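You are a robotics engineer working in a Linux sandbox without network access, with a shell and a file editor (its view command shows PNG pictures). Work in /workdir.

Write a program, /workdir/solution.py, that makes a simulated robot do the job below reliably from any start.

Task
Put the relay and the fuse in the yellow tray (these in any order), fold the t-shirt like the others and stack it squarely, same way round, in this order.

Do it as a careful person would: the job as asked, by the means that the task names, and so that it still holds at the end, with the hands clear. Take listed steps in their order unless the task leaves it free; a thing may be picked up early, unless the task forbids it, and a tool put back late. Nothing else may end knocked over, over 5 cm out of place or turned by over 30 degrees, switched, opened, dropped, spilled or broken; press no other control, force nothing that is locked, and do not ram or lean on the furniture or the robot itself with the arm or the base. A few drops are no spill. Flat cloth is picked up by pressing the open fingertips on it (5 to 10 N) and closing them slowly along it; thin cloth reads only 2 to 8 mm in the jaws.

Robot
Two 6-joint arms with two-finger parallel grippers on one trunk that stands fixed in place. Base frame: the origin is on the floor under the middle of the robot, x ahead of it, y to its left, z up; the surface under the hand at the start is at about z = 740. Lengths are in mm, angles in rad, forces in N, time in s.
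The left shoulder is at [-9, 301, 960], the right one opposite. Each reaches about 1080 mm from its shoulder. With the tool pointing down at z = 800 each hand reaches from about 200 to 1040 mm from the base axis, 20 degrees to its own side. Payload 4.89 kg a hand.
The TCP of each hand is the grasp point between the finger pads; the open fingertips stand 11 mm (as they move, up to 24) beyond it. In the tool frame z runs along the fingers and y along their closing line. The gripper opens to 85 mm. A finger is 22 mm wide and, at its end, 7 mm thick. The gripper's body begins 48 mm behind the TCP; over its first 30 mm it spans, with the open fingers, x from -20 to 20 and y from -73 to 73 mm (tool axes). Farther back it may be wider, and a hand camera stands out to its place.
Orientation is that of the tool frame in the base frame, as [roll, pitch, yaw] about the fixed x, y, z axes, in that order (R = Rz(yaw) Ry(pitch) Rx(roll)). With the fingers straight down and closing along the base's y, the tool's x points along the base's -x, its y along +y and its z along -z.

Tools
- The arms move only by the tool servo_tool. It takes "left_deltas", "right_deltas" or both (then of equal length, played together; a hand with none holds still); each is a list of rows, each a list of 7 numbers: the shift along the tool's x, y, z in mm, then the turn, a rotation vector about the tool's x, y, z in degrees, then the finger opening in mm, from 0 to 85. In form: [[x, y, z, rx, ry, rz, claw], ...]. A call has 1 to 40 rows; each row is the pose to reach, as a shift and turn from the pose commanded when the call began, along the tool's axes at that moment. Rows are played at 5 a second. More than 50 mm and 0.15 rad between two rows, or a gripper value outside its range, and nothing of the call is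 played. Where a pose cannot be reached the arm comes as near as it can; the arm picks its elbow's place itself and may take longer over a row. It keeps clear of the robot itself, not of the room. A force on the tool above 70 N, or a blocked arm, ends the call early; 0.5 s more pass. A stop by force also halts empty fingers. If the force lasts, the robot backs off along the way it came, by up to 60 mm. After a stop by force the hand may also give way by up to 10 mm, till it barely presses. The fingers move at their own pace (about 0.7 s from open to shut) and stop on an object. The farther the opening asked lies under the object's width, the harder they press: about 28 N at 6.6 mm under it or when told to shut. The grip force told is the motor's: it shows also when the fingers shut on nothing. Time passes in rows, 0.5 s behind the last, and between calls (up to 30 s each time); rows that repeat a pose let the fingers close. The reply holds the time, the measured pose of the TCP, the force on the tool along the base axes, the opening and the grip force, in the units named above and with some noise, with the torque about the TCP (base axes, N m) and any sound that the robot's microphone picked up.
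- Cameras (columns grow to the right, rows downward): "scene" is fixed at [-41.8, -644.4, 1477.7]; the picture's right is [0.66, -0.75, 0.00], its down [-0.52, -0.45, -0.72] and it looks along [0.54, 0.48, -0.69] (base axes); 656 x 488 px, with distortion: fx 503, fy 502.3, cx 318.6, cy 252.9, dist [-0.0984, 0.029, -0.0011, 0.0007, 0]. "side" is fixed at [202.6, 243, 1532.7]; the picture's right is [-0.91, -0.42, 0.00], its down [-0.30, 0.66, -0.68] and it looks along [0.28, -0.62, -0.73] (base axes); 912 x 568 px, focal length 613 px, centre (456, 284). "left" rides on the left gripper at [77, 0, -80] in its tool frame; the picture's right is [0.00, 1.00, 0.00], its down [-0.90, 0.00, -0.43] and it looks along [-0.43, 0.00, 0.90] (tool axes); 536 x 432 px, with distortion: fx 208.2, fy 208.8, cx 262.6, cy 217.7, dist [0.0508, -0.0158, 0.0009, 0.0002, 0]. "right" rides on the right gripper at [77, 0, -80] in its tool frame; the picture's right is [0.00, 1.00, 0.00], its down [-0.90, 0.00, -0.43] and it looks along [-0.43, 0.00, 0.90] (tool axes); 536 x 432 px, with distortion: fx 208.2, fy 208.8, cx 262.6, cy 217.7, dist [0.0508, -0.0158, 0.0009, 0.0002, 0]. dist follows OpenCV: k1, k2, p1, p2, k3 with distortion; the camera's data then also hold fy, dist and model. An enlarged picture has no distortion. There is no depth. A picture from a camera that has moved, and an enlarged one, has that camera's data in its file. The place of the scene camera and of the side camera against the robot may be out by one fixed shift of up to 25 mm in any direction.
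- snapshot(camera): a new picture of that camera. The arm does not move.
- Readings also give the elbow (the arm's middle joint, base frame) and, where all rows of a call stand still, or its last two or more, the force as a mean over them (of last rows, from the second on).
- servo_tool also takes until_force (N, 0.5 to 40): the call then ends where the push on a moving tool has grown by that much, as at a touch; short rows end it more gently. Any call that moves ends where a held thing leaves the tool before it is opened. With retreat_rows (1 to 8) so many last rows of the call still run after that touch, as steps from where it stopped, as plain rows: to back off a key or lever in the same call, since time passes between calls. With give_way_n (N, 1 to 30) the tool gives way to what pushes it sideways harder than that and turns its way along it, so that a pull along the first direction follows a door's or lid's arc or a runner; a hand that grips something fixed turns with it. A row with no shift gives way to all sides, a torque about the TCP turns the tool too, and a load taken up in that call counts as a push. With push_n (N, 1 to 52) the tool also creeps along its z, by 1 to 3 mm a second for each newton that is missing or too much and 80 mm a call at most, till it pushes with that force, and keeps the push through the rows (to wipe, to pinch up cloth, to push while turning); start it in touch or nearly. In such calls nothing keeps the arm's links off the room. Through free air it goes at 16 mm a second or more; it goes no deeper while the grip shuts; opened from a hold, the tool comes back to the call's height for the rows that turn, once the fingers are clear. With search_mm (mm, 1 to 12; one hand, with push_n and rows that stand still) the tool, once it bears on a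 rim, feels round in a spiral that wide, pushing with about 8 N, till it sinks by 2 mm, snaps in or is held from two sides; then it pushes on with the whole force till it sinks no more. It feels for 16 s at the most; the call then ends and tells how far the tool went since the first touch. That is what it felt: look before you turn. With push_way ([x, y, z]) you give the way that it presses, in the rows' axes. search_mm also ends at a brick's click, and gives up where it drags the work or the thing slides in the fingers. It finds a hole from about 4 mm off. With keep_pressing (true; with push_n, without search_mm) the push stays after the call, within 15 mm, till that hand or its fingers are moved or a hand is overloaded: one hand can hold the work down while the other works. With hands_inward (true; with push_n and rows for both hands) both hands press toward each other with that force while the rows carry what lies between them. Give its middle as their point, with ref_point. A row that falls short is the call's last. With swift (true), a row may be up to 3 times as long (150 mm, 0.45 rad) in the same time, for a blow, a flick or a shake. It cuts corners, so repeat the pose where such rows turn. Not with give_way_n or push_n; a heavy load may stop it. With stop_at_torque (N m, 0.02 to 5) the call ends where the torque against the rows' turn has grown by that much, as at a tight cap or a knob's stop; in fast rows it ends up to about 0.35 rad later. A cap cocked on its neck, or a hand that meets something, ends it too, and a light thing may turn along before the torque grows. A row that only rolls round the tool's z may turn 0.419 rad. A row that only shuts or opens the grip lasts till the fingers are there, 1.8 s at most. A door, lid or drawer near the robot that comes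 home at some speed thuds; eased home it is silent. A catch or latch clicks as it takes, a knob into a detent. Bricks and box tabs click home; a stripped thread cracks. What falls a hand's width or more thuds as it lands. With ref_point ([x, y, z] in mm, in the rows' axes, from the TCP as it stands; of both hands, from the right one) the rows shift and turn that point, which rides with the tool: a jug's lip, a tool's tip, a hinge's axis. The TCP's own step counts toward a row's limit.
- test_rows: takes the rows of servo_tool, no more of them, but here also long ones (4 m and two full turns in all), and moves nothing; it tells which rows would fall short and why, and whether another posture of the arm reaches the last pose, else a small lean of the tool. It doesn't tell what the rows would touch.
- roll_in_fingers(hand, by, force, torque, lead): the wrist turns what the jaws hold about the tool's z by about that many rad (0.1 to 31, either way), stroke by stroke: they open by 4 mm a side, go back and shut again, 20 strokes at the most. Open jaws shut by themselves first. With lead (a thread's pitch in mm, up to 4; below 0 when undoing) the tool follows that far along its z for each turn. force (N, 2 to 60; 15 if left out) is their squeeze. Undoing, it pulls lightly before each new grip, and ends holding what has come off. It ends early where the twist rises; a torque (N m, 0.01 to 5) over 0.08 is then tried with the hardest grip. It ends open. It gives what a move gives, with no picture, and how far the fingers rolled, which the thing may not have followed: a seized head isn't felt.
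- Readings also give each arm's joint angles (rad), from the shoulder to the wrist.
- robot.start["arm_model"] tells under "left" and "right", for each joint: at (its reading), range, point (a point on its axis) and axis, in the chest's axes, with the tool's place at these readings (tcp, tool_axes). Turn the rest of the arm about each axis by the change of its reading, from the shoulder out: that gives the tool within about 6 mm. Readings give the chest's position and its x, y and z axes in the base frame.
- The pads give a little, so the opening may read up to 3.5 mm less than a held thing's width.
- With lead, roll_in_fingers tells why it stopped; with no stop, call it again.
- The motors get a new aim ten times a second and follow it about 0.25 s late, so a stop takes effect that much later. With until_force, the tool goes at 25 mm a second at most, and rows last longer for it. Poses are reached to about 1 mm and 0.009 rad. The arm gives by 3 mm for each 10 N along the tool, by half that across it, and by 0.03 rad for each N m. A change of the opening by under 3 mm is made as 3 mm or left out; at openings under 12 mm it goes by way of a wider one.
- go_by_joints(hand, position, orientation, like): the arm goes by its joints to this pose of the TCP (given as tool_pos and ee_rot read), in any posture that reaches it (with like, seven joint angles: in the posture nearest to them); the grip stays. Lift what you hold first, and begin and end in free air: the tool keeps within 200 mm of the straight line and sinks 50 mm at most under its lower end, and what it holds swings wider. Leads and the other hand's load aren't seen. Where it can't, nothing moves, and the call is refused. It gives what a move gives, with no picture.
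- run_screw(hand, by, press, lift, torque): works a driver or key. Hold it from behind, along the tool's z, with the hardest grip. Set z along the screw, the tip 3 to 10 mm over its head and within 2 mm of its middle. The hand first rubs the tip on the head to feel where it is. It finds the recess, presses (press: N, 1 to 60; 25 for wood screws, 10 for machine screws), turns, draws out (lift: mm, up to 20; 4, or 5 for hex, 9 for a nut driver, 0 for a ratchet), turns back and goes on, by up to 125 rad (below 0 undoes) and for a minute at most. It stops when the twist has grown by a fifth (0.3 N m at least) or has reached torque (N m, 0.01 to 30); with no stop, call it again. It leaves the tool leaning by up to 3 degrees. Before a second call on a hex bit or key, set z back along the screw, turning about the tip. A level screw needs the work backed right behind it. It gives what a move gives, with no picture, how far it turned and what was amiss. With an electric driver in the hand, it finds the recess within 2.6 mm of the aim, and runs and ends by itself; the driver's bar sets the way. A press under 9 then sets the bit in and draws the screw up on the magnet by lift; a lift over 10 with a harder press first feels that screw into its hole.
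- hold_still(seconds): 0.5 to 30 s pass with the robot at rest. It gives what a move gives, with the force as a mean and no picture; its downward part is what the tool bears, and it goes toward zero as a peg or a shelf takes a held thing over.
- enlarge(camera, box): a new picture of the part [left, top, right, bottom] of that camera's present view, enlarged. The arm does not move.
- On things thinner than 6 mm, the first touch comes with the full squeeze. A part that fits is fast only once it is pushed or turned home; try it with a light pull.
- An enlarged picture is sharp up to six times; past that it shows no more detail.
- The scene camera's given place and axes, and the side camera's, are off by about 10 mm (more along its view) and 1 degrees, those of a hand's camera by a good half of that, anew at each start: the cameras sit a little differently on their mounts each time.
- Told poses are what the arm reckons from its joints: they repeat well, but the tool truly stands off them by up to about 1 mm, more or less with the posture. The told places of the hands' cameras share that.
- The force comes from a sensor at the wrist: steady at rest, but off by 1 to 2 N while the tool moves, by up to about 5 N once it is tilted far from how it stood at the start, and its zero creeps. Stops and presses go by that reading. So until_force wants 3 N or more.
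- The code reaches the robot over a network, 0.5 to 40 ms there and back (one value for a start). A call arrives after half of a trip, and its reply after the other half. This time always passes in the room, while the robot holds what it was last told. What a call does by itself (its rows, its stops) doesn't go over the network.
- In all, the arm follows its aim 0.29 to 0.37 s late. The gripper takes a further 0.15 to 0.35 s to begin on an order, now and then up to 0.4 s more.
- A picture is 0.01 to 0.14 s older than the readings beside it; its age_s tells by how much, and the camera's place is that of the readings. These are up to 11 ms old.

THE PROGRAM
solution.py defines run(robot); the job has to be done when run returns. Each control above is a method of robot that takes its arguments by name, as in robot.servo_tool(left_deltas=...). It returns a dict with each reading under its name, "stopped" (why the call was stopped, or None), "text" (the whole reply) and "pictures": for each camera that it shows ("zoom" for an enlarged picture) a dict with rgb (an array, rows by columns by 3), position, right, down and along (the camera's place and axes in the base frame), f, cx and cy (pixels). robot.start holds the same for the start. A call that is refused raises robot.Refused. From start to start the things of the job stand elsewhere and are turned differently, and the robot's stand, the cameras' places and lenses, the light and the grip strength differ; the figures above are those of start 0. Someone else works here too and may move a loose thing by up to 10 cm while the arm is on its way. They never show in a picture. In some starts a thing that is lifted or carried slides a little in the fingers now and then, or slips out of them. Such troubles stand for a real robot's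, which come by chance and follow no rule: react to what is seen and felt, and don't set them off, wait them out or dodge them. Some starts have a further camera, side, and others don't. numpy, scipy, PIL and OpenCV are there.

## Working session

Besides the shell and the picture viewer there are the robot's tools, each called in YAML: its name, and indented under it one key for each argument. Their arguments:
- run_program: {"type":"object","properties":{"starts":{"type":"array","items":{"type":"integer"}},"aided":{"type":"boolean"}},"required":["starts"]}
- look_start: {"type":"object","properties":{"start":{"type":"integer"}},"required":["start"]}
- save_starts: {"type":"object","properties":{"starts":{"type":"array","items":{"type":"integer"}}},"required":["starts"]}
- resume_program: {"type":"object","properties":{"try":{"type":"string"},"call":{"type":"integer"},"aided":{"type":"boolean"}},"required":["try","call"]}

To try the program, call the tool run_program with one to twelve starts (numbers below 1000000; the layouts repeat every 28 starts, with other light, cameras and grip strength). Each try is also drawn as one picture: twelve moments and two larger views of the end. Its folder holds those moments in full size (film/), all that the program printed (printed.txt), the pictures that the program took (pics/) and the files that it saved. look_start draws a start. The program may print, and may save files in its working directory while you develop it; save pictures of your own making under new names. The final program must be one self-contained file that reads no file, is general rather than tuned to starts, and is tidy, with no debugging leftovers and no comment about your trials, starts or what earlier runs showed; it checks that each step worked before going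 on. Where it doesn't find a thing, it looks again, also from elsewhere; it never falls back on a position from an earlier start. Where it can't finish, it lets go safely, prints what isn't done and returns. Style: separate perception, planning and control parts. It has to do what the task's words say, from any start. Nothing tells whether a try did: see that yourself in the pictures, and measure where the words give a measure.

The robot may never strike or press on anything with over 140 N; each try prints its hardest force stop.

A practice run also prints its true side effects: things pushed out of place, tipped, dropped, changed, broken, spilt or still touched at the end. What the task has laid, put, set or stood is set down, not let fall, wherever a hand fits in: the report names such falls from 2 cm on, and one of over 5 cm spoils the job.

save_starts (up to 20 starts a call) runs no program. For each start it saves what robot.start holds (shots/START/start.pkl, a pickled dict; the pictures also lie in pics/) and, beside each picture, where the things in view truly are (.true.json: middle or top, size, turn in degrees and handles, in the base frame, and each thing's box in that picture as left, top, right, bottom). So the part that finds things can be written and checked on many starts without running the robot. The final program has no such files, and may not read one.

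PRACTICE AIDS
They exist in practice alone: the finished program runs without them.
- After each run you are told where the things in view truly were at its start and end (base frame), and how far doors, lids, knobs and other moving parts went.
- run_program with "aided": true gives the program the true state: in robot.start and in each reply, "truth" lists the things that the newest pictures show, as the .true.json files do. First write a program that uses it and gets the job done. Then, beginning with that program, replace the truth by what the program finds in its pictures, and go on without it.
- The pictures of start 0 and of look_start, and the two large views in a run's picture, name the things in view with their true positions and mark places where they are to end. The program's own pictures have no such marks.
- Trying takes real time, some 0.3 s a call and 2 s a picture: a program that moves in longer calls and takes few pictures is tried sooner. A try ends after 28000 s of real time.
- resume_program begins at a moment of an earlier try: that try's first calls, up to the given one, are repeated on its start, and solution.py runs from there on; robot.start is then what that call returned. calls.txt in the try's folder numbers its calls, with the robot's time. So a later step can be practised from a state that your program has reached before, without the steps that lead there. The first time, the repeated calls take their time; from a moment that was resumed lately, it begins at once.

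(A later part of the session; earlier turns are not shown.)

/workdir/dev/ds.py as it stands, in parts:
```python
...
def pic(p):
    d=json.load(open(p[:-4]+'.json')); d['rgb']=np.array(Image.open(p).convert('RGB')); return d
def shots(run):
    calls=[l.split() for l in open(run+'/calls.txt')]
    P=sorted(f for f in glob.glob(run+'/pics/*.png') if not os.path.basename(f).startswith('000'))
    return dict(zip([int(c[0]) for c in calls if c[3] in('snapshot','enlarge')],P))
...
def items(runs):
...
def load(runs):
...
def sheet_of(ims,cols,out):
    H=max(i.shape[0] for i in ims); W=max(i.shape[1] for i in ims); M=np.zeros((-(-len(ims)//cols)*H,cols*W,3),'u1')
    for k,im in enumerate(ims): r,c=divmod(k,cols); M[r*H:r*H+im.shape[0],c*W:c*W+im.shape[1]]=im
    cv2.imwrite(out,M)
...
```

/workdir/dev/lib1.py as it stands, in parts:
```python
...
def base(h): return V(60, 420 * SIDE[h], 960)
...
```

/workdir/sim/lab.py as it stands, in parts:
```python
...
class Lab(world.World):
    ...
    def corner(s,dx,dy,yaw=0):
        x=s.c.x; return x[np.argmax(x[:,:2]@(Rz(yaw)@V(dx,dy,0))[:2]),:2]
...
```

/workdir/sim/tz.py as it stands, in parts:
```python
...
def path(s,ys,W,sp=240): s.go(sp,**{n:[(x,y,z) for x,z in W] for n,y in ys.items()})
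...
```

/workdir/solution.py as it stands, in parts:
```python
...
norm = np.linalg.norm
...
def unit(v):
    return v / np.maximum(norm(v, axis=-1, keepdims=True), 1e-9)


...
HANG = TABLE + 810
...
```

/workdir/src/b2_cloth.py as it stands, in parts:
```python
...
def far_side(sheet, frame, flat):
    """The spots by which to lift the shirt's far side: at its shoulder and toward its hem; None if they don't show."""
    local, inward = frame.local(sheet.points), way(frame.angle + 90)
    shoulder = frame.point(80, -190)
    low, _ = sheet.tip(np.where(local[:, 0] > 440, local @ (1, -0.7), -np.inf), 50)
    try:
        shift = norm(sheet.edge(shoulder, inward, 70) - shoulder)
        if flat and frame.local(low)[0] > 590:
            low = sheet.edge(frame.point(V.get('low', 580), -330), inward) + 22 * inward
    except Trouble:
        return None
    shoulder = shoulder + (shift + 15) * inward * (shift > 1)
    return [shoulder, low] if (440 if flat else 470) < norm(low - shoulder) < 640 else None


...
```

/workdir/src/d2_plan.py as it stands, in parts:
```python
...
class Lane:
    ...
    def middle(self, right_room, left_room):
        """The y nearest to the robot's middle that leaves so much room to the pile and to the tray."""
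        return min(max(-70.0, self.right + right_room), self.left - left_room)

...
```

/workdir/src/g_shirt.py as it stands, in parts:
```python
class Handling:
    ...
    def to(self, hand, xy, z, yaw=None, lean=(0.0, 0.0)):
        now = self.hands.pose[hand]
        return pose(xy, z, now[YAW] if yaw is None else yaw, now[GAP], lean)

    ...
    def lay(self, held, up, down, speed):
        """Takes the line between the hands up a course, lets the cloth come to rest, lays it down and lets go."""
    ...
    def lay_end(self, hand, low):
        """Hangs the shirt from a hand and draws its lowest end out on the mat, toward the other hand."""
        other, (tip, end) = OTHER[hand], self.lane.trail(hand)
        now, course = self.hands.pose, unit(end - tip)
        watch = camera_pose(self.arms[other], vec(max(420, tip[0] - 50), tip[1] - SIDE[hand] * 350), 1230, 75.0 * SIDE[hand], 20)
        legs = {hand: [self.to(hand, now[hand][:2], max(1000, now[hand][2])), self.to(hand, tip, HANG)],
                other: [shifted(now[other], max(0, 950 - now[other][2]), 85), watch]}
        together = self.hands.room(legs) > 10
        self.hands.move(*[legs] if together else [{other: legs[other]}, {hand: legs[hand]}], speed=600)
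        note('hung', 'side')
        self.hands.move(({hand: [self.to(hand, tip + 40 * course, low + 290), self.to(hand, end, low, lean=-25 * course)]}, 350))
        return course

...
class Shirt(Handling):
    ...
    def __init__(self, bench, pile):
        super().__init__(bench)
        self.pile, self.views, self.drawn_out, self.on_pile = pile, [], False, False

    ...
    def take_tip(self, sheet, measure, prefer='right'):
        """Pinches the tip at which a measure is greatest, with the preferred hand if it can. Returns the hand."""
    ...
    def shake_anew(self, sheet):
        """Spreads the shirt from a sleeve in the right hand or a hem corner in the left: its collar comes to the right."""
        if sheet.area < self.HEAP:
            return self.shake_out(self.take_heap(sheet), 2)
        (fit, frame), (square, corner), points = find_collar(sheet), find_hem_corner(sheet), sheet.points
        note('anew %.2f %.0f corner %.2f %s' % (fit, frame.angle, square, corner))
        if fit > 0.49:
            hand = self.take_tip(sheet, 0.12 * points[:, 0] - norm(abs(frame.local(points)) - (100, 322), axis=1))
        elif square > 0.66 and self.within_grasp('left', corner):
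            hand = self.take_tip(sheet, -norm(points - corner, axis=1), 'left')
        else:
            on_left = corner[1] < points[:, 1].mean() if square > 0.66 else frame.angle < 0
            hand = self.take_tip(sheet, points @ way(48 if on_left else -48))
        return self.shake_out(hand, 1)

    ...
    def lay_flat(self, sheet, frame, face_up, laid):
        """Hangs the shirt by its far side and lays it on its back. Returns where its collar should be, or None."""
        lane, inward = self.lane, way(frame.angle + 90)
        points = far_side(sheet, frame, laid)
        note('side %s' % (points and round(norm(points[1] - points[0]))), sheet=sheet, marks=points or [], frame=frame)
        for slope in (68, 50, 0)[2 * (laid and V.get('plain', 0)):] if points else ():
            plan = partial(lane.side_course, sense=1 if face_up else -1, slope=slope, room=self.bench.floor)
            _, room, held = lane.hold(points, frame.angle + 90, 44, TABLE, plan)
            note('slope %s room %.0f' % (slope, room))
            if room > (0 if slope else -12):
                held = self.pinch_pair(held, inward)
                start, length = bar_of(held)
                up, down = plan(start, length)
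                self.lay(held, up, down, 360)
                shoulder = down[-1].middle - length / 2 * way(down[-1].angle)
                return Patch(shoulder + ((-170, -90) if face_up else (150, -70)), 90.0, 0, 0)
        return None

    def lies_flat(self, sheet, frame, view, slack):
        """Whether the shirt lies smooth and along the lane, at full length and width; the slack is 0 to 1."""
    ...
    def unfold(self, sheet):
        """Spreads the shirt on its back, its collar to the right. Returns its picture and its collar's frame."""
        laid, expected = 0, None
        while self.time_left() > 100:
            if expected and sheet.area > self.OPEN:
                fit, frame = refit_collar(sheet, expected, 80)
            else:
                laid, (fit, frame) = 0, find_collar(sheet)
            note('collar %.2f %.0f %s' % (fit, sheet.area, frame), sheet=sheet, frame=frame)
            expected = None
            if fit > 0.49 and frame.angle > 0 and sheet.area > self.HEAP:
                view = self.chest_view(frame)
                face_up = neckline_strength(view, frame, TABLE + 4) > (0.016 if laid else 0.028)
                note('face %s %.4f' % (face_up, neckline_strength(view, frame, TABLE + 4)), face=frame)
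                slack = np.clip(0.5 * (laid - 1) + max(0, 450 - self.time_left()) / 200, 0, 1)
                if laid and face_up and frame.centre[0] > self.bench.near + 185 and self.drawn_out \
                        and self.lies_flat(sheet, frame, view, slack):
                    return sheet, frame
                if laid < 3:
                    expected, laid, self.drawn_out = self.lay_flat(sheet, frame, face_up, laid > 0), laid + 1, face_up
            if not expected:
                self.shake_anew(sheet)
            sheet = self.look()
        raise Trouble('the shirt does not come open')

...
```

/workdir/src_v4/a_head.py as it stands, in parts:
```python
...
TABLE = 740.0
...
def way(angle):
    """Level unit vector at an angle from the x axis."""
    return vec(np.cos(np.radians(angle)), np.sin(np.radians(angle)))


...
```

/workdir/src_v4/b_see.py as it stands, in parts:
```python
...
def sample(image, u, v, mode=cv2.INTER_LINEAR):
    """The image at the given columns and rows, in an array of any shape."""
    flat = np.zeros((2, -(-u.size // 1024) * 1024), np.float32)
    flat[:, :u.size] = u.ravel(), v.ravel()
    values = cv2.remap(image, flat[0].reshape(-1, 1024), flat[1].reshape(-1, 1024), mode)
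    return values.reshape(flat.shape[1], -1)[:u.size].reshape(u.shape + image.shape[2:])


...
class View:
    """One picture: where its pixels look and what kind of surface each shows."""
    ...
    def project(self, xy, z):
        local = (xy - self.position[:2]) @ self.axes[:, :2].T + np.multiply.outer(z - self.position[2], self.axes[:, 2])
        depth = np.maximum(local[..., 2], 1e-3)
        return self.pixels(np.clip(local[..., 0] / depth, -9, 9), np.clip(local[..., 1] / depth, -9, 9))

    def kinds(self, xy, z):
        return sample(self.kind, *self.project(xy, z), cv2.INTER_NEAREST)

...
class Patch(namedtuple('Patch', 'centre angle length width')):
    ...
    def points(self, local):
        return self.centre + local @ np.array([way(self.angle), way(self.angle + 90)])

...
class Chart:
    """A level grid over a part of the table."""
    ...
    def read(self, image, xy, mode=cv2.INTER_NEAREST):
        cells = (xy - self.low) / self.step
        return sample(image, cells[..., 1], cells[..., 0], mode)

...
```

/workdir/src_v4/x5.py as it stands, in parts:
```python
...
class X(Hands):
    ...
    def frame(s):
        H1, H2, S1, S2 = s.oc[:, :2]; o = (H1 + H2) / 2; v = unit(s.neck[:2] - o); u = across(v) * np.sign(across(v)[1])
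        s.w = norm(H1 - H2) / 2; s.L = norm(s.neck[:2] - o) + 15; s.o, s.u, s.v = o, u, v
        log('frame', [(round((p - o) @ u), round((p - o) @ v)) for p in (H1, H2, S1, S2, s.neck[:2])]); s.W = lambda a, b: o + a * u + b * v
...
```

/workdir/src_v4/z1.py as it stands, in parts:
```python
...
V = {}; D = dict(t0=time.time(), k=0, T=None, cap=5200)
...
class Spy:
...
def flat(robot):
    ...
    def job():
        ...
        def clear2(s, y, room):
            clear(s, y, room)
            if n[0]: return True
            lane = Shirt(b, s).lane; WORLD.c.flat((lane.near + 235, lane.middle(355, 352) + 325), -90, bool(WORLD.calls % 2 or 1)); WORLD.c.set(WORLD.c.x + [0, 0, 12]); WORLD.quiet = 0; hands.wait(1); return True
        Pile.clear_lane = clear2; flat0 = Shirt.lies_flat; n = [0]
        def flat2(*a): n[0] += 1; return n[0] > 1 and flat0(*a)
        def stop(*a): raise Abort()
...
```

```bash
cd /workdir && sed -i "s/V.get('low', 580)/580/" src/b2_cloth.py && python3 dev/t_pol3.py && python3 -c "
import cv2; im=cv2.imread('view/a.jpg'); cv2.imwrite('view/a.jpg',cv2.resize(im,None,fx=.8,fy=.8,interpolation=cv2.INTER_AREA))"
```

```text
19:12/8   away 0 0.55   86 err  16 x-near 170 neck 0.017 crease 0.306 0 [0] None
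19:12/13  away 1 0.63   90 err  21 x-near 204 neck 0.049 crease 0.077 [645. 640. 634.] [ 209.  208. -171. -172.] [  80. -172.  580. -145.]
19:12/24  away 1 0.64   95 err  19 x-near 208 neck 0.049 crease 0.078 [650. 645. 638.] [ 185.  170. -201. -220.] [  80. -166.  580. -209.]
19:15/32  away 1 0.67   93 err  19 x-near 433 neck 0.049 crease 0.052 [664. 650. 638.] [ 227.  227. -185. -200.] [  80. -190.  580. -178.]
19:2/5    away 1 0.60   95 err  23 x-near 209 neck 0.056 crease 0.006 [660. 634. 612.] [ 182.  167. -200. -234.] [  80. -172.  575. -221.]
19:2/7    away 0 0.55   86 err 143 x-near 155 neck 0.005 crease 0.212 [660. 645. 628.] [ 155.  177. -199. -230.] [  80. -190.  580. -205.]
19:2/16   away 0 0.58   96 err  28 x-near 160 neck 0.049 crease 0.183 [181. 666. 666.] [ 128.  110. -266. -262.] [  80. -190.  580. -238.]
19:2/18   away 1 0.57   93 err  24 x-near 214 neck 0.055 crease 0.006 [678. 674. 674.] [ 202.  191. -197. -214.] [  80. -168.  580. -200.]
19:2/20   away 0 0.53   89 err 141 x-near 151 neck 0.008 crease 0.270 [708. 668. 638.] [ 116.  119. -206. -247.] [  80. -190.  574. -233.]
19:2/28   away 0 0.67   90 err  21 x-near 173 neck 0.039 crease 0.270 [654. 652. 643.] [ 167.  177. -221. -239.] [  80. -190.  580. -220.]
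19:2/30   away 1 0.66   97 err  21 x-near 211 neck 0.045 crease 0.069 [576. 652. 640.] [ 175.  154. -195. -234.] [  80. -190.  580. -233.]
19:2/32   away 1 0.66   94 err  21 x-near 201 neck 0.050 crease 0.048 [660. 644. 642.] [ 185.  175. -180. -224.] [  80. -190.  580. -213.]
19:27/5   away 0 0.50   86 err  77 x-near 233 neck 0.004 crease 0.027 [562. 603. 621.] [ 249.  275. -196. -142.] [  80. -190.  580. -125.]
19:27/10  away 0 0.53   83 err 167 x-near 163 neck 0.008 crease 0.136 0 [0] [  80. -190.  559.  210.]
19:27/12  away 1 0.49   94 err  72 x-near 340 neck 0.003 crease 0.157 [617. 632. 662.] [203. 244. -90. -81.] None
19:5/12   away 0 0.54   93 err  16 x-near 222 neck 0.056 crease 0.120 [585. 572. 570.] [ 159.  195. -247. -242.] [  80. -190.  534. -220.]
19:5/18   away 0 0.58   90 err  15 x-near 200 neck 0.052 crease 0.175 [576. 606. 622.] [ 170.  209. -247. -242.] [  80. -190.  585. -210.]
19:5/20   away 1 0.77   96 err  18 x-near 405 neck 0.050 crease 0.042 [676. 658. 640.] [ 232.  223. -201. -237.] [  80. -190.  587. -223.]
19:6/10   away 0 0.53  106 err  19 x-near 271 neck 0.024 crease 0.280 0 [0] [  80. -190.  580. -192.]
19:6/12   away 1 0.73   96 err  19 x-near 437 neck 0.045 crease 0.016 [670. 676. 660.] [ 236.  227. -203. -227.] [  80. -190.  580. -221.]
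```

View /workdir/view/a.jpg

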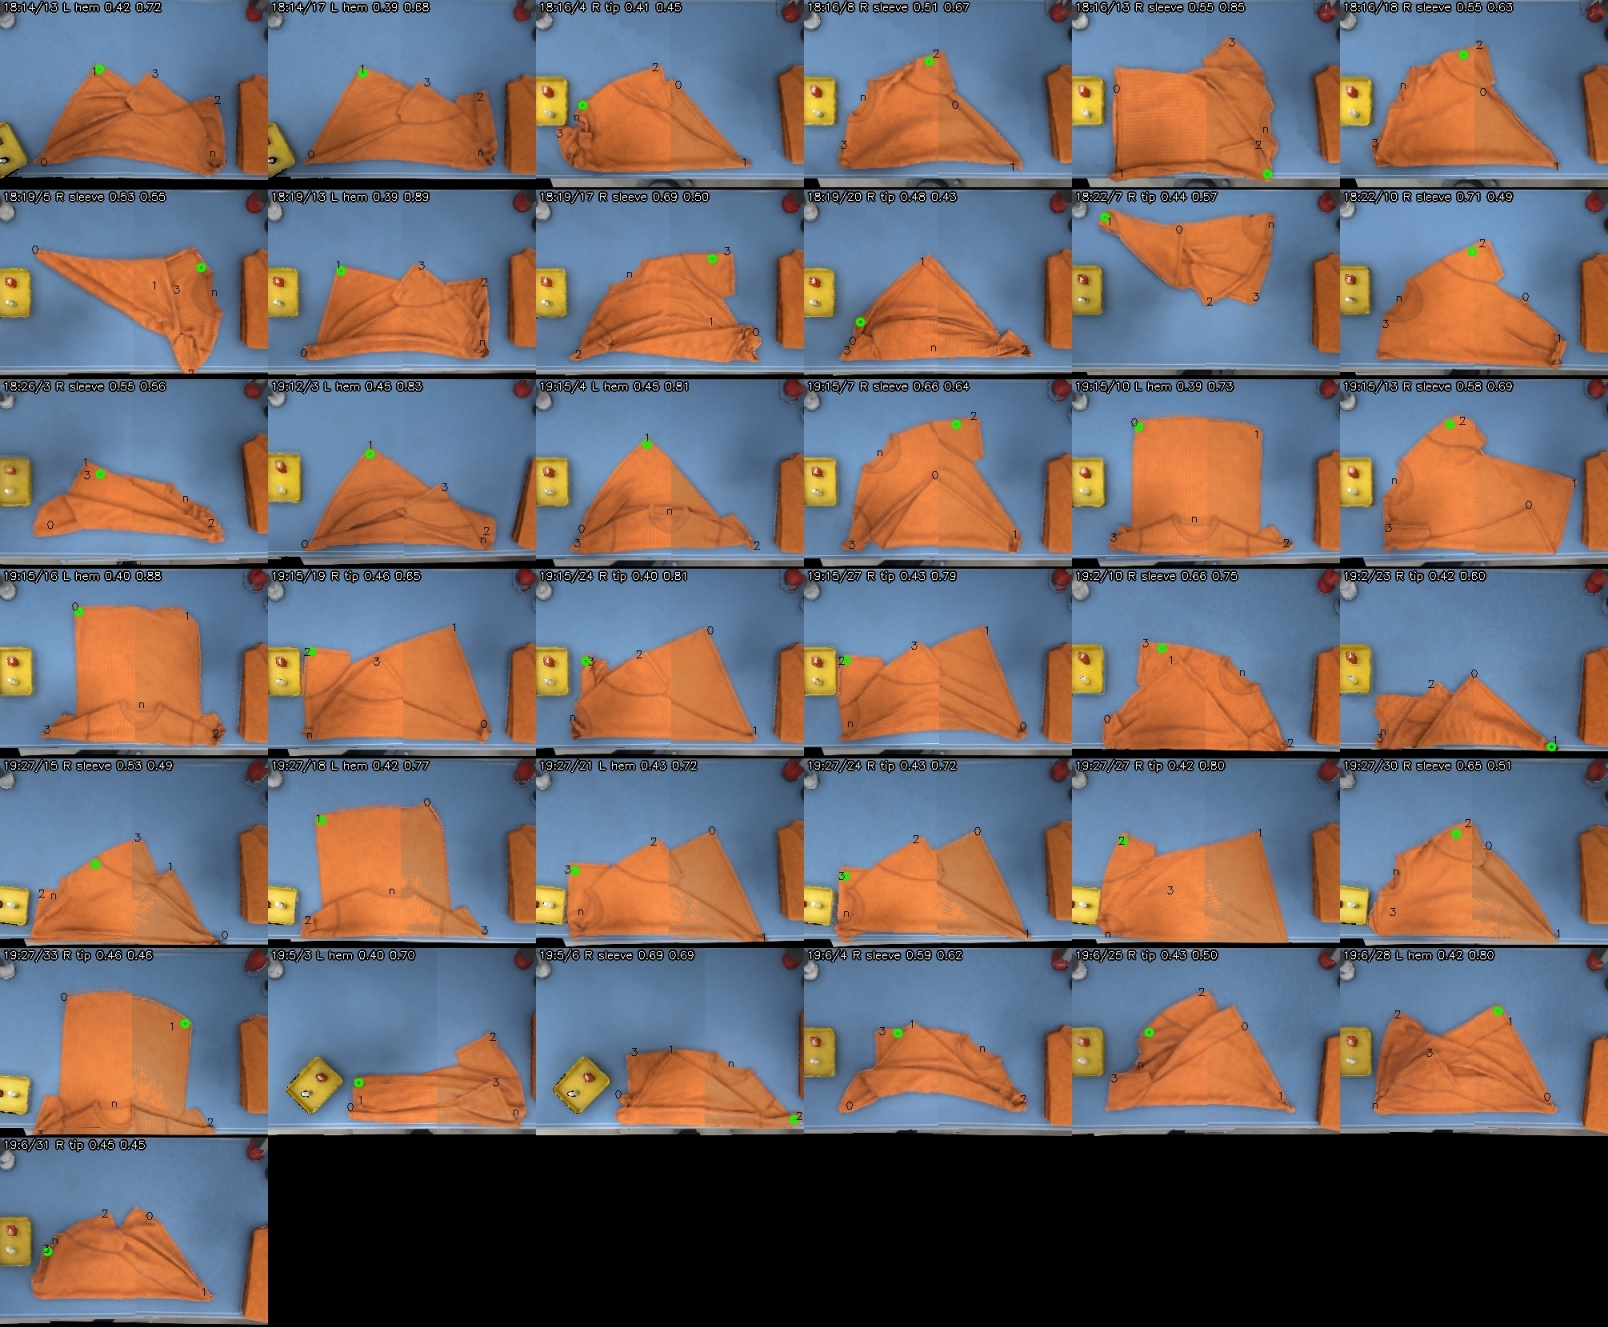

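```bash
cd /workdir && grep -h WHY runs/019_start15/log.txt; python3 - <<'EOF'
def sub(f,a,b):
    s=open(f).read(); assert s.count(a)==1,(f,a,s.count(a)); open(f,'w').write(s.replace(a,b))
f='src/g_shirt.py'
sub('src/b2_cloth.py','/ 5000','/ 8000')
sub(f,'''            on_left = corner[1] < points[:, 1].mean() if square > 0.66 else frame.angle < 0
            hand = self.take_tip(sheet, points @ way(48 if on_left else -48))
''','''            hand = self.take_tip(sheet, points @ way(48 if square > 0.66 else -22 * np.sign(frame.angle)))
''')
sub(f,"for slope in (68, 50, 0)[2 * (laid and V.get('plain', 0)):] if points else ():","for slope in (68, 50, 0) if points else ():")
sub(f,'''        laid, expected = 0, None
''','''        laid, expected, drawn_out = 0, None, False
''')
sub(f,'''                if laid and face_up and frame.centre[0] > self.bench.near + 185 and self.drawn_out \\
                        and self.lies_flat(sheet, frame, view, slack):
''','''                if laid and face_up and drawn_out and self.lies_flat(sheet, frame, view, slack):
''')
sub(f,"expected, laid, self.drawn_out =","expected, laid, drawn_out =")
sub(f,"self.pile, self.views, self.drawn_out, self.on_pile = pile, [], False, False","self.pile, self.views, self.on_pile = pile, [], False")
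f='src/z1.py'
s=open(f).read()
s=s.replace("lane.middle(355, 352) + 325","lane.middle(385, 380) + 330").replace("def flat2(*a): n[0] += 1; return n[0] > 1 and flat0(*a)","def flat2(*a): n[0] += 1; flat0(*a); return True")
open(f,'w').write(s)
EOF
./mk.sh; nproc; sed -n 1,60p sim/run.py
```

```text
WHY [('left', np.float64(19.0), [405.0, -170.0, 1246.0, 0.0, 8.0, 0.0, 85.0], 'low', np.float64(477.0), 'wall', np.float64(289.0)), ('right', np.float64(33.0), [262.0, -624.0, 769.0, -1.0, -23.0, 2.0, 0.0], 'low', np.float64(64.0), 'wall', np.float64(481.0))] 161.0 [[405.0, -170.0, 1246.0, 0.0, 8.0, 0.0, 85.0], [262.0, -624.0, 769.0, -1.0, -23.0, 2.0, 0.0]]
WHY [('left', np.float64(115.0), [536.0, 132.0, 1181.0, -75.0, 5.0, -19.0, 85.0], 'low', np.float64(477.0), 'wall', np.float64(289.0)), ('right', np.float64(-27.0), [318.0, -531.0, 1102.0, -1.0, 0.0, 0.0, 0.0], 'low', np.float64(64.0), 'wall', np.float64(310.0))] 298.0 [[536.0, 132.0, 1181.0, -75.0, 5.0, -19.0, 85.0], [296.0, -568.0, 1061.0, -1.0, 0.0, 0.0, 0.0]]
2
"""run.py prog.py starts [k=v ...]"""
import sys, os, runpy, shutil, traceback, time, io, contextlib, multiprocessing as mp
os.environ['OPENBLAS_NUM_THREADS'] = os.environ['OMP_NUM_THREADS'] = '1'
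sys.path.insert(0, '/workdir/sim')
import numpy as np, cv2; cv2.setNumThreads(1)
import world
def one(a):
    prog, st, kw = a; kw = dict(kw); out = f"/tmp/{kw.pop('tag', 's')}/{st}"; shutil.rmtree(out, True); os.makedirs(out + '/pics'); os.chdir(out); t = time.time()
    world.World.film_dt = kw.pop('film', 1.5); init = kw.pop('init', None); kw.setdefault('Lg', 32)
    w = world.World(st, out, **kw); buf = io.StringIO(); err = ''
    with contextlib.redirect_stdout(buf):
        try:
            g = runpy.run_path(prog, {'WORLD': w}); g[init or 'run'](w)
        except Exception: err = traceback.format_exc()[-700:]
    open('printed.txt', 'w').write(buf.getvalue() + err); w.frames.append(w.film()); fr = w.frames
    for p in range(0, len(fr), 30):
        f = fr[p:p + 30]; f += [f[0] * 0] * (-len(f) % 6); cv2.imwrite(f'film{p // 30}.jpg', np.vstack([np.hstack(f[i:i + 6]) for i in range(0, len(f), 6)])[..., ::-1])
    c = np.array([*w.c.x.mean(0)[:2], 760]); cv2.imwrite('end.png', w.view(c + [-150, 0, 330], c, 190, 400, 400, np.array([1., 0, 0]))[..., ::-1]); np.save('x.npy', w.c.x)
    return f"{st}: {w.verdict()} real {time.time() - t:.0f} {w.notes[:6]} {err}"
if __name__ == '__main__':
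    starts = [x for a in sys.argv[2].split(',') for x in (range(int(a.split('-')[0]), int(a.split('-')[1]) + 1) if '-' in a else [int(a)])]
    def val(v):
        try: return eval(v, {'__builtins__': {}})
        except Exception: return v
    kw = {a.split('=')[0]: val(a.split('=')[1]) for a in sys.argv[3:]}; prog = f'/tmp/prog{os.getpid()}.py'; shutil.copy(sys.argv[1], prog)
    with mp.Pool(2, maxtasksperchild=1) as p:
        for r in p.imap(one, [(prog, s, kw) for s in starts]): print(r.replace("'", ''), flush=True)
```

```bash
cd /workdir && python3 - <<'EOF'
def sub(f,a,b):
    s=open(f).read(); assert s.count(a)==1,(f,a,s.count(a)); open(f,'w').write(s.replace(a,b))
f='src/g_shirt.py'
sub(f,'''        legs = {hand: [self.to(hand, now[hand][:2], max(1000, now[hand][2])), self.to(hand, tip, HANG)],
''','''        out = now[hand][:2] - self.arms[hand].base[:2]
        first = self.to(hand, now[hand][:2] + unit(out) * max(0, 440 - norm(out)), max(1000, now[hand][2]))
        legs = {hand: [first, self.to(hand, tip, HANG)],
''')
EOF
./mk.sh; time python3 sim/run.py solution.py 2,3,9,8,5,26 aided=1 Lg=24 film=3 init=flat; for s in 2 3 9 8 5 26; do echo == $s; grep -h '\] slope\|\] tuck \|\] stack \|TROUBLE\|strain\|\] tucked\|SUCC\|SHIRT\|Error' /tmp/s/$s/log.txt | cut -c1-200; done
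```

```text
2: {ok: True, home: [-5.0, 7.0, 1.0], edges: [-19.0, 4.0, 14.0, 3.0], top: 73, fill: 0.91, front: True, neck: [143.0, -13.0], tray: [True, True], t: 150, awake: 119, clear: 46} real 66 [] 
3: {ok: False, home: [3.0, -4.0, 1.0], edges: [34.0, -11.0, -4.0, 50.0], top: 54, fill: 0.77, front: True, neck: [186.0, -58.0], tray: [True, True], t: 166, awake: 164, clear: 47} real 90 [] 
9: {ok: False, home: [146.0, 102.0, -48.0], edges: [-391.0, 518.0, 239.0, -36.0], top: 12, fill: 0.3, front: True, neck: [-360.0, 7.0], tray: [True, True], t: 127, awake: 124, clear: 42} real 63 [(85.4, PILE HITS REEL), (93.1, PILE HITS REEL), (102.3, PILE HITS REEL), (123.9, PILE HITS REEL)] 
8: {ok: True, home: [4.0, 9.0, -0.0], edges: [-23.0, 4.0, 15.0, 3.0], top: 78, fill: 0.88, front: True, neck: [141.0, -5.0], tray: [True, True], t: 146, awake: 106, clear: 37} real 62 [] 
5: {ok: False, home: [-29.0, -185.0, -9.0], edges: [150.0, 16.0, 654.0, -280.0], top: -1, fill: 0.34, front: True, neck: [111.0, 158.0], tray: [True, True], t: 69, awake: 61, clear: 203} real 34 [] 
26: {ok: False, home: [-4.0, -9.0, 0.0], edges: [-38.0, 2.0, 17.0, 4.0], top: 72, fill: 0.92, front: True, neck: [121.0, -10.0], tray: [True, True], t: 150, awake: 141, clear: 31} real 82 [(91.0, WALL right part 5), (91.0, WALL right part 7)] 
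== 2
[#20 t=20.5 real=12] strain 14 |
[#25 t=25.1 real=14] slope 68 room 51 |
[#36 t=44.1 real=22] tuck 38 {'short': 0} {'right': ([ 528.7, -207.5,  762.5,   -2.2,    0. ,   -0. ,   44. ]), 'left': ([ 853.7, -214.2,  765.2,  -31. ,   29.1,  -17.5,   44. ])} |
[#45 t=60.9 real=29] tucked 0.65 Patch(centre=([ 698.9, -254.8]), angle=(90.68108054808803), length=0, width=0) [346.5 333.  328.5] crease 0.000 |
[#63 t=102.9 real=43] strain 26 |
[#65 t=105.8 real=44] tucked 0.58 Patch(centre=([ 695.3, -253.1]), angle=(90.57868679823355), length=0, width=0) [343.5 331.5 330. ] crease 0.000 |
[#65 t=105.8 real=44] stack 38 {'right': ([ 554.4, -158.5,  762.5,   90.6,   -0. ,    0. ,   44. ]), 'left': ([552.1,  66. , 762.5,  90.6,  -0. ,   0. ,  44. ])} |
[#76 t=126.2 real=52] SUCCESS |
[#86 t=149.6 real=66] strain 12 |
== 3
[#20 t=19.3 real=11] strain 8 |
[#25 t=23.9 real=13] slope 68 room 38 |
[#36 t=42.6 real=21] tuck 24 {'short': 0} {'left': ([ 623.3, -110.7,  762.5,  -11.9,    0. ,   -0. ,   44. ]), 'right': ([ 920.3, -173.5,  762.5,  -11.9,    0. ,   -0. ,   44. ])} |
[#46 t=60.4 real=28] tucked 0.59 Patch(centre=([ 813.5, -207.5]), angle=(101.99820938970802), length=0, width=0) [369.  370.5 345. ] crease 0.000 |
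[#64 t=104.9 real=55] strain 40 |
[#66 t=107.7 real=56] tucked 0.44 Patch(centre=([ 832.9, -216.8]), angle=(101.63330595385983), length=0, width=0) [402.  385.5 364.5] crease 0.000 |
[#66 t=107.7 real=56] stack 40 {'right': ([664.1, -91.3, 762.5, -78.4,   0. ,  -0. ,  44. ]), 'left': ([619.4, 126.2, 762.5, -78.4,   0. ,  -0. ,  44. ])} |
[#77 t=126.7 real=67] TROUBLE cloth sticks out of the stack |
SHIRT the shirt is not folded and stacked neatly
[#95 t=166.0 real=90] strain 6 |
== 9
[#24 t=28.5 real=15] strain 47 |
[#29 t=32.1 real=17] slope 68 room 49 |
[#40 t=51.2 real=25] tuck 21 {'short': 0} {'left': ([ 570. , -274.9,  762.5,   -1. ,    0. ,   -0. ,   44. ]), 'right': ([ 844.4, -279.5,  762.5,   -1. ,    0. ,   -0. ,   44. ])} |
[#49 t=71.2 real=33] tucked 0.63 Patch(centre=([ 714.2, -317.5]), angle=(89.41613539520888), length=0, width=0) [349.5 351.  355.5] crease 0.000 |
[#71 t=115.2 real=57] strain 420 |
[#73 t=117.3 real=58] tucked 0.63 Patch(centre=([ 711.9, -318.3]), angle=(90.16682260585702), length=0, width=0) [352.5 352.5 354. ] crease 0.000 |
[#73 t=117.3 real=58] stack -101 {'right': ([ 571.6, -222.7,  762.5,  -89.8,    0. ,   -0. ,   44. ]), 'left': ([570.9,  10.8, 762.5, -89.8,   0. ,  -0. ,  44. ])} |
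[#73 t=117.3 real=58] TROUBLE the arms have no room to lay the shirt on the pile |
SHIRT the shirt is not folded and stacked neatly
[#79 t=127.3 real=63] strain 322 |
== 8
[#24 t=28.3 real=17] strain 22 |
[#29 t=33.0 real=19] slope 68 room 51 |
[#40 t=51.9 real=26] tuck 16 {'short': 0} {'right': ([428.9,   9. , 762.5,  -0.6,   0. ,  -0. ,  44. ]), 'left': ([845.4,   4.7, 762.5,  -0.6,   0. ,  -0. ,  44. ])} |
[#49 t=69.1 real=32] tucked 0.69 Patch(centre=([671.9, -10.2]), angle=(95.98616716006592), length=0, width=0) [339.  337.5 330. ] crease 0.000 |
[#59 t=93.3 real=36] strain 1 |
[#61 t=96.6 real=36] tucked 0.69 Patch(centre=([672.6, -10.2]), angle=(96.15999914776266), length=0, width=0) [342.  340.5 330. ] crease 0.000 |
[#61 t=96.6 real=37] stack 36 {'right': ([523.1,  70.2, 762.5, -83.8,   0. ,  -0. ,  44. ]), 'left': ([499.2, 291.9, 762.5, -83.8,   0. ,  -0. ,  44. ])} |
[#72 t=116.6 real=45] SUCCESS |
[#86 t=146.0 real=62] strain 9 |
== 5
[#28 t=39.4 real=23] strain 91 |
[#33 t=44.2 real=25] slope 68 room -2 |
[#33 t=44.2 real=26] slope 50 room -2 |
[#33 t=44.2 real=26] slope 0 room -2 |
== 26
[#20 t=20.2 real=13] strain 18 |
[#25 t=25.1 real=15] slope 68 room 44 |
[#36 t=43.7 real=21] tuck 28 {'short': 0} {'right': ([ 405.9, -108.8,  762.5,   -1. ,    0. ,   -0. ,   44. ]), 'left': ([ 778.3, -115.3,  762.5,   -1. ,    0. ,   -0. ,   44. ])} |
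[#45 t=64.2 real=30] tucked 0.66 Patch(centre=([ 636.7, -138.1]), angle=(92.6777219988574), length=0, width=0) [336.  337.5 327. ] crease 0.000 |
[#63 t=105.7 real=57] strain 0 |
[#65 t=109.0 real=59] tucked 0.65 Patch(centre=([ 636.7, -138. ]), angle=(92.83276791268955), length=0, width=0) [336.  337.5 328.5] crease 0.000 |
[#65 t=109.0 real=59] stack 32 {'right': ([492.4, -54. , 762.5, -87.2,   0. ,  -0. ,  44. ]), 'left': ([481.4, 167.7, 762.5, -87.2,   0. ,  -0. ,  44. ])} |
[#76 t=128.7 real=70] SUCCESS |
[#86 t=149.8 real=81] strain 19 |
real	3m54.457s
user	6m24.021s
sys	0m9.445s
```

```bash
cd /workdir && sed -n 140,276p src/b_see.py; python3 - <<'EOF'
import json,glob
for s in range(28):
    T={}
    for f in glob.glob(f'/workdir/shots/{s}/pics/*.true.json'):
        d=json.load(open(f)); d=d if isinstance(d,list) else d.get('things',d)
        for t in d: T[t['name']]=t
    if s==0: print(list(T)); print([t for n,t in T.items() if 'tray' in n])
    t=[t for n,t in T.items() if 'tray' in n][0]; print(s,t.get('centre') or t.get('middle'),t.get('yaw'),end=' | ')
EOF
grep -n -i "tray" sim/world.py | cut -c1-220; tail -5 /tmp/s/5/log.txt | cut -c1-200
```

```text
        half = vec(self.length, self.width) / 2 - margin
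        return self.point(*np.clip(self.local(xy), -half, half))

    def corners(self):
        return np.array([self.point(a * self.length / 2, b * self.width / 2)
                         for a, b in ((1, -1), (1, 1), (-1, 1), (-1, -1))])

    @staticmethod
    def around(points):
        centre, (a, b), angle = cv2.minAreaRect(points.astype(np.float32))
        return Patch(vec(*centre), wrap(angle + 90 * (b > a), 180), max(a, b), min(a, b))


class Chart:
    """A level grid over a part of the table."""

    def __init__(self, low, high, step):
        self.low, self.step = vec(*low), step
        self.xy = np.stack(np.meshgrid(*(np.arange(a, b, step) for a, b in zip(low, high)), indexing='ij'), -1)

    def read(self, image, xy, mode=cv2.INTER_NEAREST):
        cells = (xy - self.low) / self.step
        return sample(image, cells[..., 1], cells[..., 0], mode)

    @classmethod
    def over(cls, patch, margin, step):
        return cls(patch.corners().min(0) - margin, patch.corners().max(0) + margin, step)

    def outline(self, mask):
        """The outer border of a mask, counter-clockwise."""
        found = cv2.findContours(mask.astype(np.uint8), cv2.RETR_EXTERNAL, cv2.CHAIN_APPROX_NONE)[0]
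        return self.low + self.step * max(found, key=len)[:, 0, ::-1]


def find_mat(views):
    """The blue mat, whose edges run along the base's axes."""
    chart = Chart((0, -1700), (1600, 1100), 5.0)
    parts = blobs(grown(grown(np.any([v.kinds(chart.xy, TABLE) == MAT for v in views], 0), -2), 5), 6000)
    if not parts:
        return None
    rows, columns = (np.flatnonzero(n > 0.25 * n.max())[[0, -1]] for n in (parts[0].sum(1), parts[0].sum(0)))
    low, high = chart.xy[rows[0] + 3, columns[0] + 3], chart.xy[rows[1] - 3, columns[1] - 3]
    return Patch((low + high) / 2, 0.0, *(high - low))


def find_tray(views, mat):
    """The tray's rim, from the view that shows it best."""
    found = []
    for view in views:
        for part in blobs(view.kind == YELLOW, 300)[:3]:
            rim = Patch.around(view.on_level(part, TABLE + 27))
            cut = part[[0, -1]].any() or part[:, [0, -1]].any()
            if not cut and mat.outside(rim.centre) < 120 and 145 < rim.length < 215 and 110 < rim.width < 175:
                found.append((norm(view.position[:2] - rim.centre), rim))
    return min(found, key=lambda f: f[0])[1] if found else None


def find_parts(view, name, mat):
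    """All that may be the relay or the fuse, as (flaw, outline), best first."""
    kind, ground = view.kind, np.isin(view.kind, (MAT, YELLOW))
    redness = (view.rgb[..., 0] - view.rgb[..., 1]) / (view.rgb.sum(-1) + 30)
    enclosed = grown(grown(ground, 22), -23)
    seeds = [kind == RED, np.isin(kind, (RED, CLOTH))] if name == 'relay' else [grown(grown((kind == PALE) & enclosed, -1), 1)]
    seeds.append(grown(grown(~ground & enclosed, -2), 2))
    found = []
    for part in (p for mask in seeds for p in blobs(grown(grown(mask, 2), -2), 14)[:40]):
        if part.sum() > 9000 or part[[0, -1]].any() or part[:, [0, -1]].any():
            continue
        hull = cv2.convexHull(np.ascontiguousarray(np.argwhere(part)[:, ::-1]).astype(np.int32))
        part = cv2.fillConvexPoly(np.zeros(kind.shape, np.uint8), hull, 1) > 0
        points = view.on_level(part, TABLE + (19 if name == 'relay' else 23))
        box = Patch.around(points)._replace(centre=points.mean(0))
        if mat.outside(box.centre) > 60 or not (13 < box.width < 55 and box.length < 95):
            continue
        near = grown(part, 2 + 0.12 * np.sqrt(part.sum()))
        ring = near & ~grown(part, 1)
        grey = (kind == UNKNOWN) & (view.value < 0.38) & (abs(redness) < 0.03)
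        red = (redness[part] > 0.08).mean()
        flaw = 3 * grey[near].mean() + 0.5 * (1 - ground[ring].mean()) + (kind[ring] == CLOTH).mean()
        if name == 'relay':
            flaw += abs(box.width - 30) / 25 + 4 * max(0, 0.4 - red) + 0.5 * ((kind[part] == PALE).mean() < 0.02)
        else:
            flaw += abs(box.width - 23) / 20 + 4 * red + 2 * max(0, 0.5 - (kind[part] == PALE).mean())
            flaw += 6 * np.isin(kind[grown(part, 2)], (RED, CLOTH)).mean()
        if flaw < 0.75:
            found.append((flaw + norm(box.centre - view.position[:2]) / 2000, box))
    return sorted(found, key=lambda f: f[0])


def find_pile(views, mat, guess=None, level=PILE_TOP):
    """The folded shirts: the rectangle that has cloth inside and none around it. It points the way of the guess."""
    chart = Chart.over(guess or mat, 170, 3.0)
    kinds = [v.kinds(chart.xy, level) for v in views]
    bare = np.any([k == MAT for k in kinds], 0)
    cloth = np.any([k == CLOTH for k in kinds], 0) & ~bare
    bare |= ~cloth & np.any([v.shows(chart.xy, level) for v in views], 0)
    depth = ndimage.distance_transform_edt(grown(grown(cloth, 2), -2)) * chart.step
    if guess:
        depth *= norm(chart.xy - guess.centre, axis=-1) < 160
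    if depth.max() < 0.4 * PACKET[1]:
        return None
    field = cv2.GaussianBlur(cloth.astype('f4') - bare, (0, 0), 2.0)

    def misfit(p):
        points, normals = along_outline(Patch(p[:2], p[2], *PACKET).corners(), 12.0)
        return sum((chart.read(field, points + d * normals, cv2.INTER_LINEAR)
                    - chart.read(field, points - d * normals, cv2.INTER_LINEAR)).mean() for d in (7, 14, 28)) / 6

    seeds = chart.xy[depth > 0.85 * depth.max()]
    tries = [np.r_[xy, a] for xy in seeds[::len(seeds) // 25 + 1] for a in range(-90, 90, 10)]
    best = min((polish(misfit, p, vec(10, 10, 3)) for p in sorted(tries, key=misfit)[:4]), key=misfit)
    ahead = guess.angle if guess else 0.0
    return Patch(best[:2], ahead + wrap(best[2] - ahead, 180), *PACKET) if misfit(best) < -0.5 else None


def collar_first(view, pile):
    """The pile, pointing to the end at which its collar shows."""
    def pattern(sense):
        shade = view.shade(pile.points(Chart((60, -80), (150, 80), 2.0).xy * (sense, 1)), PILE_TOP)
        return np.percentile(cv2.GaussianBlur(shade, (0, 0), 8) - cv2.GaussianBlur(shade, (0, 0), 1.5), 95)

    return pile if 1.3 * pattern(1) > pattern(-1) else pile._replace(angle=wrap(pile.angle + 180))


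class Floor(Chart):
    """How much room each spot of the table has to the things that stand on the mat, and to the wall."""

    def __init__(self, views, mat):
        half = vec(mat.length, mat.width) / 2
        super().__init__(mat.centre - half - 400, mat.centre + half + 400, 4.0)
        free = np.any([np.isin(v.kinds(self.xy, TABLE), (MAT, CLOTH)) for v in views], 0)
        seen = np.any([v.shows(self.xy, TABLE) for v in views], 0)
        taken = grown(grown(seen & ~free & (mat.outside(self.xy) < -20), -4), 4)
        self.room = ndimage.distance_transform_edt(~taken & (self.xy[..., 0] < mat.centre[0] + half[0])).astype('f4') * self.step

    def __call__(self, xy):
        return self.read(self.room, xy)
['relay', 'yellow tray', 'fuse', 'orange t-shirt', 'black plug', 'wire reel', 'blue plug', 'link knob', 'brown plug', 'green plug']
[{'name': 'yellow tray', 'centre': [540.0, -45.0, 755.0], 'size': [130.0, 170.0, 30.0], 'yaw': -90.0, 'tilt': 0, 'foot_top_z': [740.0, 770.0], 'box': [207, 93, 294, 202]}]
0 [540.0, -45.0, 755.0] -90.0 | 1 [540.0, -45.0, 755.0] -90.0 | 2 [790.0, 205.0, 755.0] -90.0 | 3 None -90.0 | 4 [481.0, 185.0, 755.0] 95.0 | 5 None 46.0 | 6 [490.0, 205.0, 755.0] -90.0 | 7 [690.0, 205.0, 755.0] -90.0 | 8 [550.0, 429.0, 755.0] 88.0 | 9 [745.0, 166.0, 755.0] 6.0 | 10 [690.0, -195.0, 755.0] -90.0 | 11 None -90.0 | 12 [790.0, 255.0, 755.0] -90.0 | 13 [607.0, 403.0, 755.0] -173.0 | 14 [556.0, 292.0, 755.0] -61.0 | 15 [490.0, 105.0, 755.0] -90.0 | 16 [690.0, 205.0, 755.0] -90.0 | 17 [740.0, 255.0, 755.0] -90.0 | 18 [590.0, 205.0, 755.0] -90.0 | 19 [690.0, 305.0, 755.0] -90.0 | 20 [490.0, 205.0, 755.0] -90.0 | 21 [790.0, 205.0, 755.0] -90.0 | 22 [540.0, 255.0, 755.0] -90.0 | 23 [690.0, 205.0, 755.0] -90.0 | 24 [490.0, 205.0, 755.0] -90.0 | 25 [490.0,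 105.0, 755.0] -90.0 | 26 [490.0, 305.0, 755.0] -90.0 | 27 [580.0, 179.0, 755.0] -5.0 | 47:        lay = json.load(open('/workdir/sim/layouts.json'))[str(k)]; s.near, s.y0, s.pile = lay['near'], lay['y0'], lay['pile']; s.tray = lay['tray']; s.home = list(s.pile)
50:        C.box(2, (*s.tray[:2], 720), (130, 170, 100), s.tray[2], 10, .4); C.box(3, (s.near + 810, -250, 1200), (200, 3000, 2000), 0, 12, .4)
66:        q = Rz(-s.tray[2]) @ (p - V(*s.tray[:2], 0))
132:            if C.BT[2:].any(): s.note('cloth on ' + ('tray' if C.BT[2] else 'wall' if C.BT[3] else 'reel')); C.BT[:] = 0
168:        x = s.c.x; return [dict(name='orange t-shirt', centre=x.mean(0).round().tolist(), top_z=x[:, 2].max(), own_corners=x[s.c.corners].round().tolist(), neck=x[s.c.neck].round().tolist()), dict(name='yellow tray',
219:        R = Rz(s.tray[2]); c = V(*s.tray[:2], 0); add(boxmesh(c + Z * 742, R, V(130, 170, 4)), (240, 205, 50))
276:        tray = [bool(abs(Rz(-s.tray[2]) @ (t['p'] - V(*s.tray[:2], 0)))[:2].max() < 70) for t in s.things.values()]
278:        return dict(ok=bool(ok), home=(V(*s.pile) - s.home).round().tolist(), edges=e.round().tolist(), top=round(hi[2]), fill=float(round(fill, 2)), front=bool(up), neck=q[s.c.neck, :2].round().tolist(), tray=tray, 
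[#44 t=62.5 real=32] tip left |
      ~ 774,64,743 337,72,741 616,-424,741 311,-446,741 568,-568,743 top 776
[#46 t=66.7 real=32] down | L 777 53 762 -139 -0 -0 F-0,0,4 g50.0
[#47 t=69.0 real=33] shut | L 794 34 767 -139 -0 -0 F-0,0,3 g4.0
ABORT
```

```bash
cd /workdir && python3 - <<'EOF'
import json,glob
L=json.load(open('sim/layouts.json'))
for s in (0,1,5,9,10,15,27):
    T={}
    for f in glob.glob(f'/workdir/shots/{s}/pics/*.true.json'):
        d=json.load(open(f)); d=d if isinstance(d,list) else d.get('things',d)
        for t in d: T[t['name']]=t
    n,y=L[str(s)]['near'],L[str(s)]['y0']
    print(s,[(k,[round(a-b) for a,b in zip(t.get('centre') or t.get('top'),(n,y,740))],t['size'],t['yaw']) for k,t in T.items() if 'plug' in k or 'knob' in k or 'reel' in k][:7])
EOF
cat > dev/t_left.py <<'EOF'
import sys; sys.path.insert(0,'/workdir/dev')
from ds import *
L=json.load(open('/workdir/sim/layouts.json')); ims=[]
for r in ('019_start15','019_start5','019_start27','019_start12'):
    S=shots('/workdir/runs/'+r); lay=L[r.split('start')[1]]; n,y=lay['near'],lay['y0']
    ps=[p for k,p in S.items() if 'left' in p and 30<k<45]; p=ps[-1] if ps else None
    v=View(pic(p)); g=Chart((n-30,y-250),(n+730,y+400),1.5).xy[::-1,::-1]
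    im=np.clip(sample(v.rgb,*v.project(g,TABLE))*.9,0,255).astype('u1')[...,::-1].copy()
    for yy in (110,210): cv2.line(im,(int((400-yy)/1.5),0),(int((400-yy)/1.5),40),(0,0,255))
    ims.append(im); strip=Chart((n+50,y+130),(n+500,y+200),5).xy
    print(r,p[-14:],np.percentile(cv2.cvtColor(sample(v.rgb,*v.project(strip,TABLE))/255,cv2.COLOR_RGB2HSV).reshape(-1,3),[5,50,95],axis=0).round(2).T.tolist(),np.bincount(v.kinds(strip,TABLE).ravel()))
sheet_of(ims,4,'/workdir/view/a.jpg')
EOF
python3 dev/t_left.py
```

```text
019_start15 s/049_left.png [[39.65, 41.45, 43.29], [0.16, 0.19, 0.2], [0.83, 0.86, 0.9]] [   0    0    0    0    0 1260]
019_start5 s/049_left.png [[42.32, 43.85, 45.05], [0.17, 0.18, 0.19], [0.89, 0.93, 0.95]] [   0    0    0    0    0 1260]
019_start27 s/049_left.png [[42.37, 46.78, 50.17], [0.15, 0.16, 0.18], [0.87, 0.93, 0.96]] [   0    0    0    0    0 1260]
019_start12 s/049_left.png [[39.86, 42.86, 44.46], [0.17, 0.17, 0.18], [0.8, 0.95, 0.97]] [   0    0    0    0    0 1260]Traceback (most recent call last):
  File "<stdin>", line 9, in <module>
KeyError: 'size'
```

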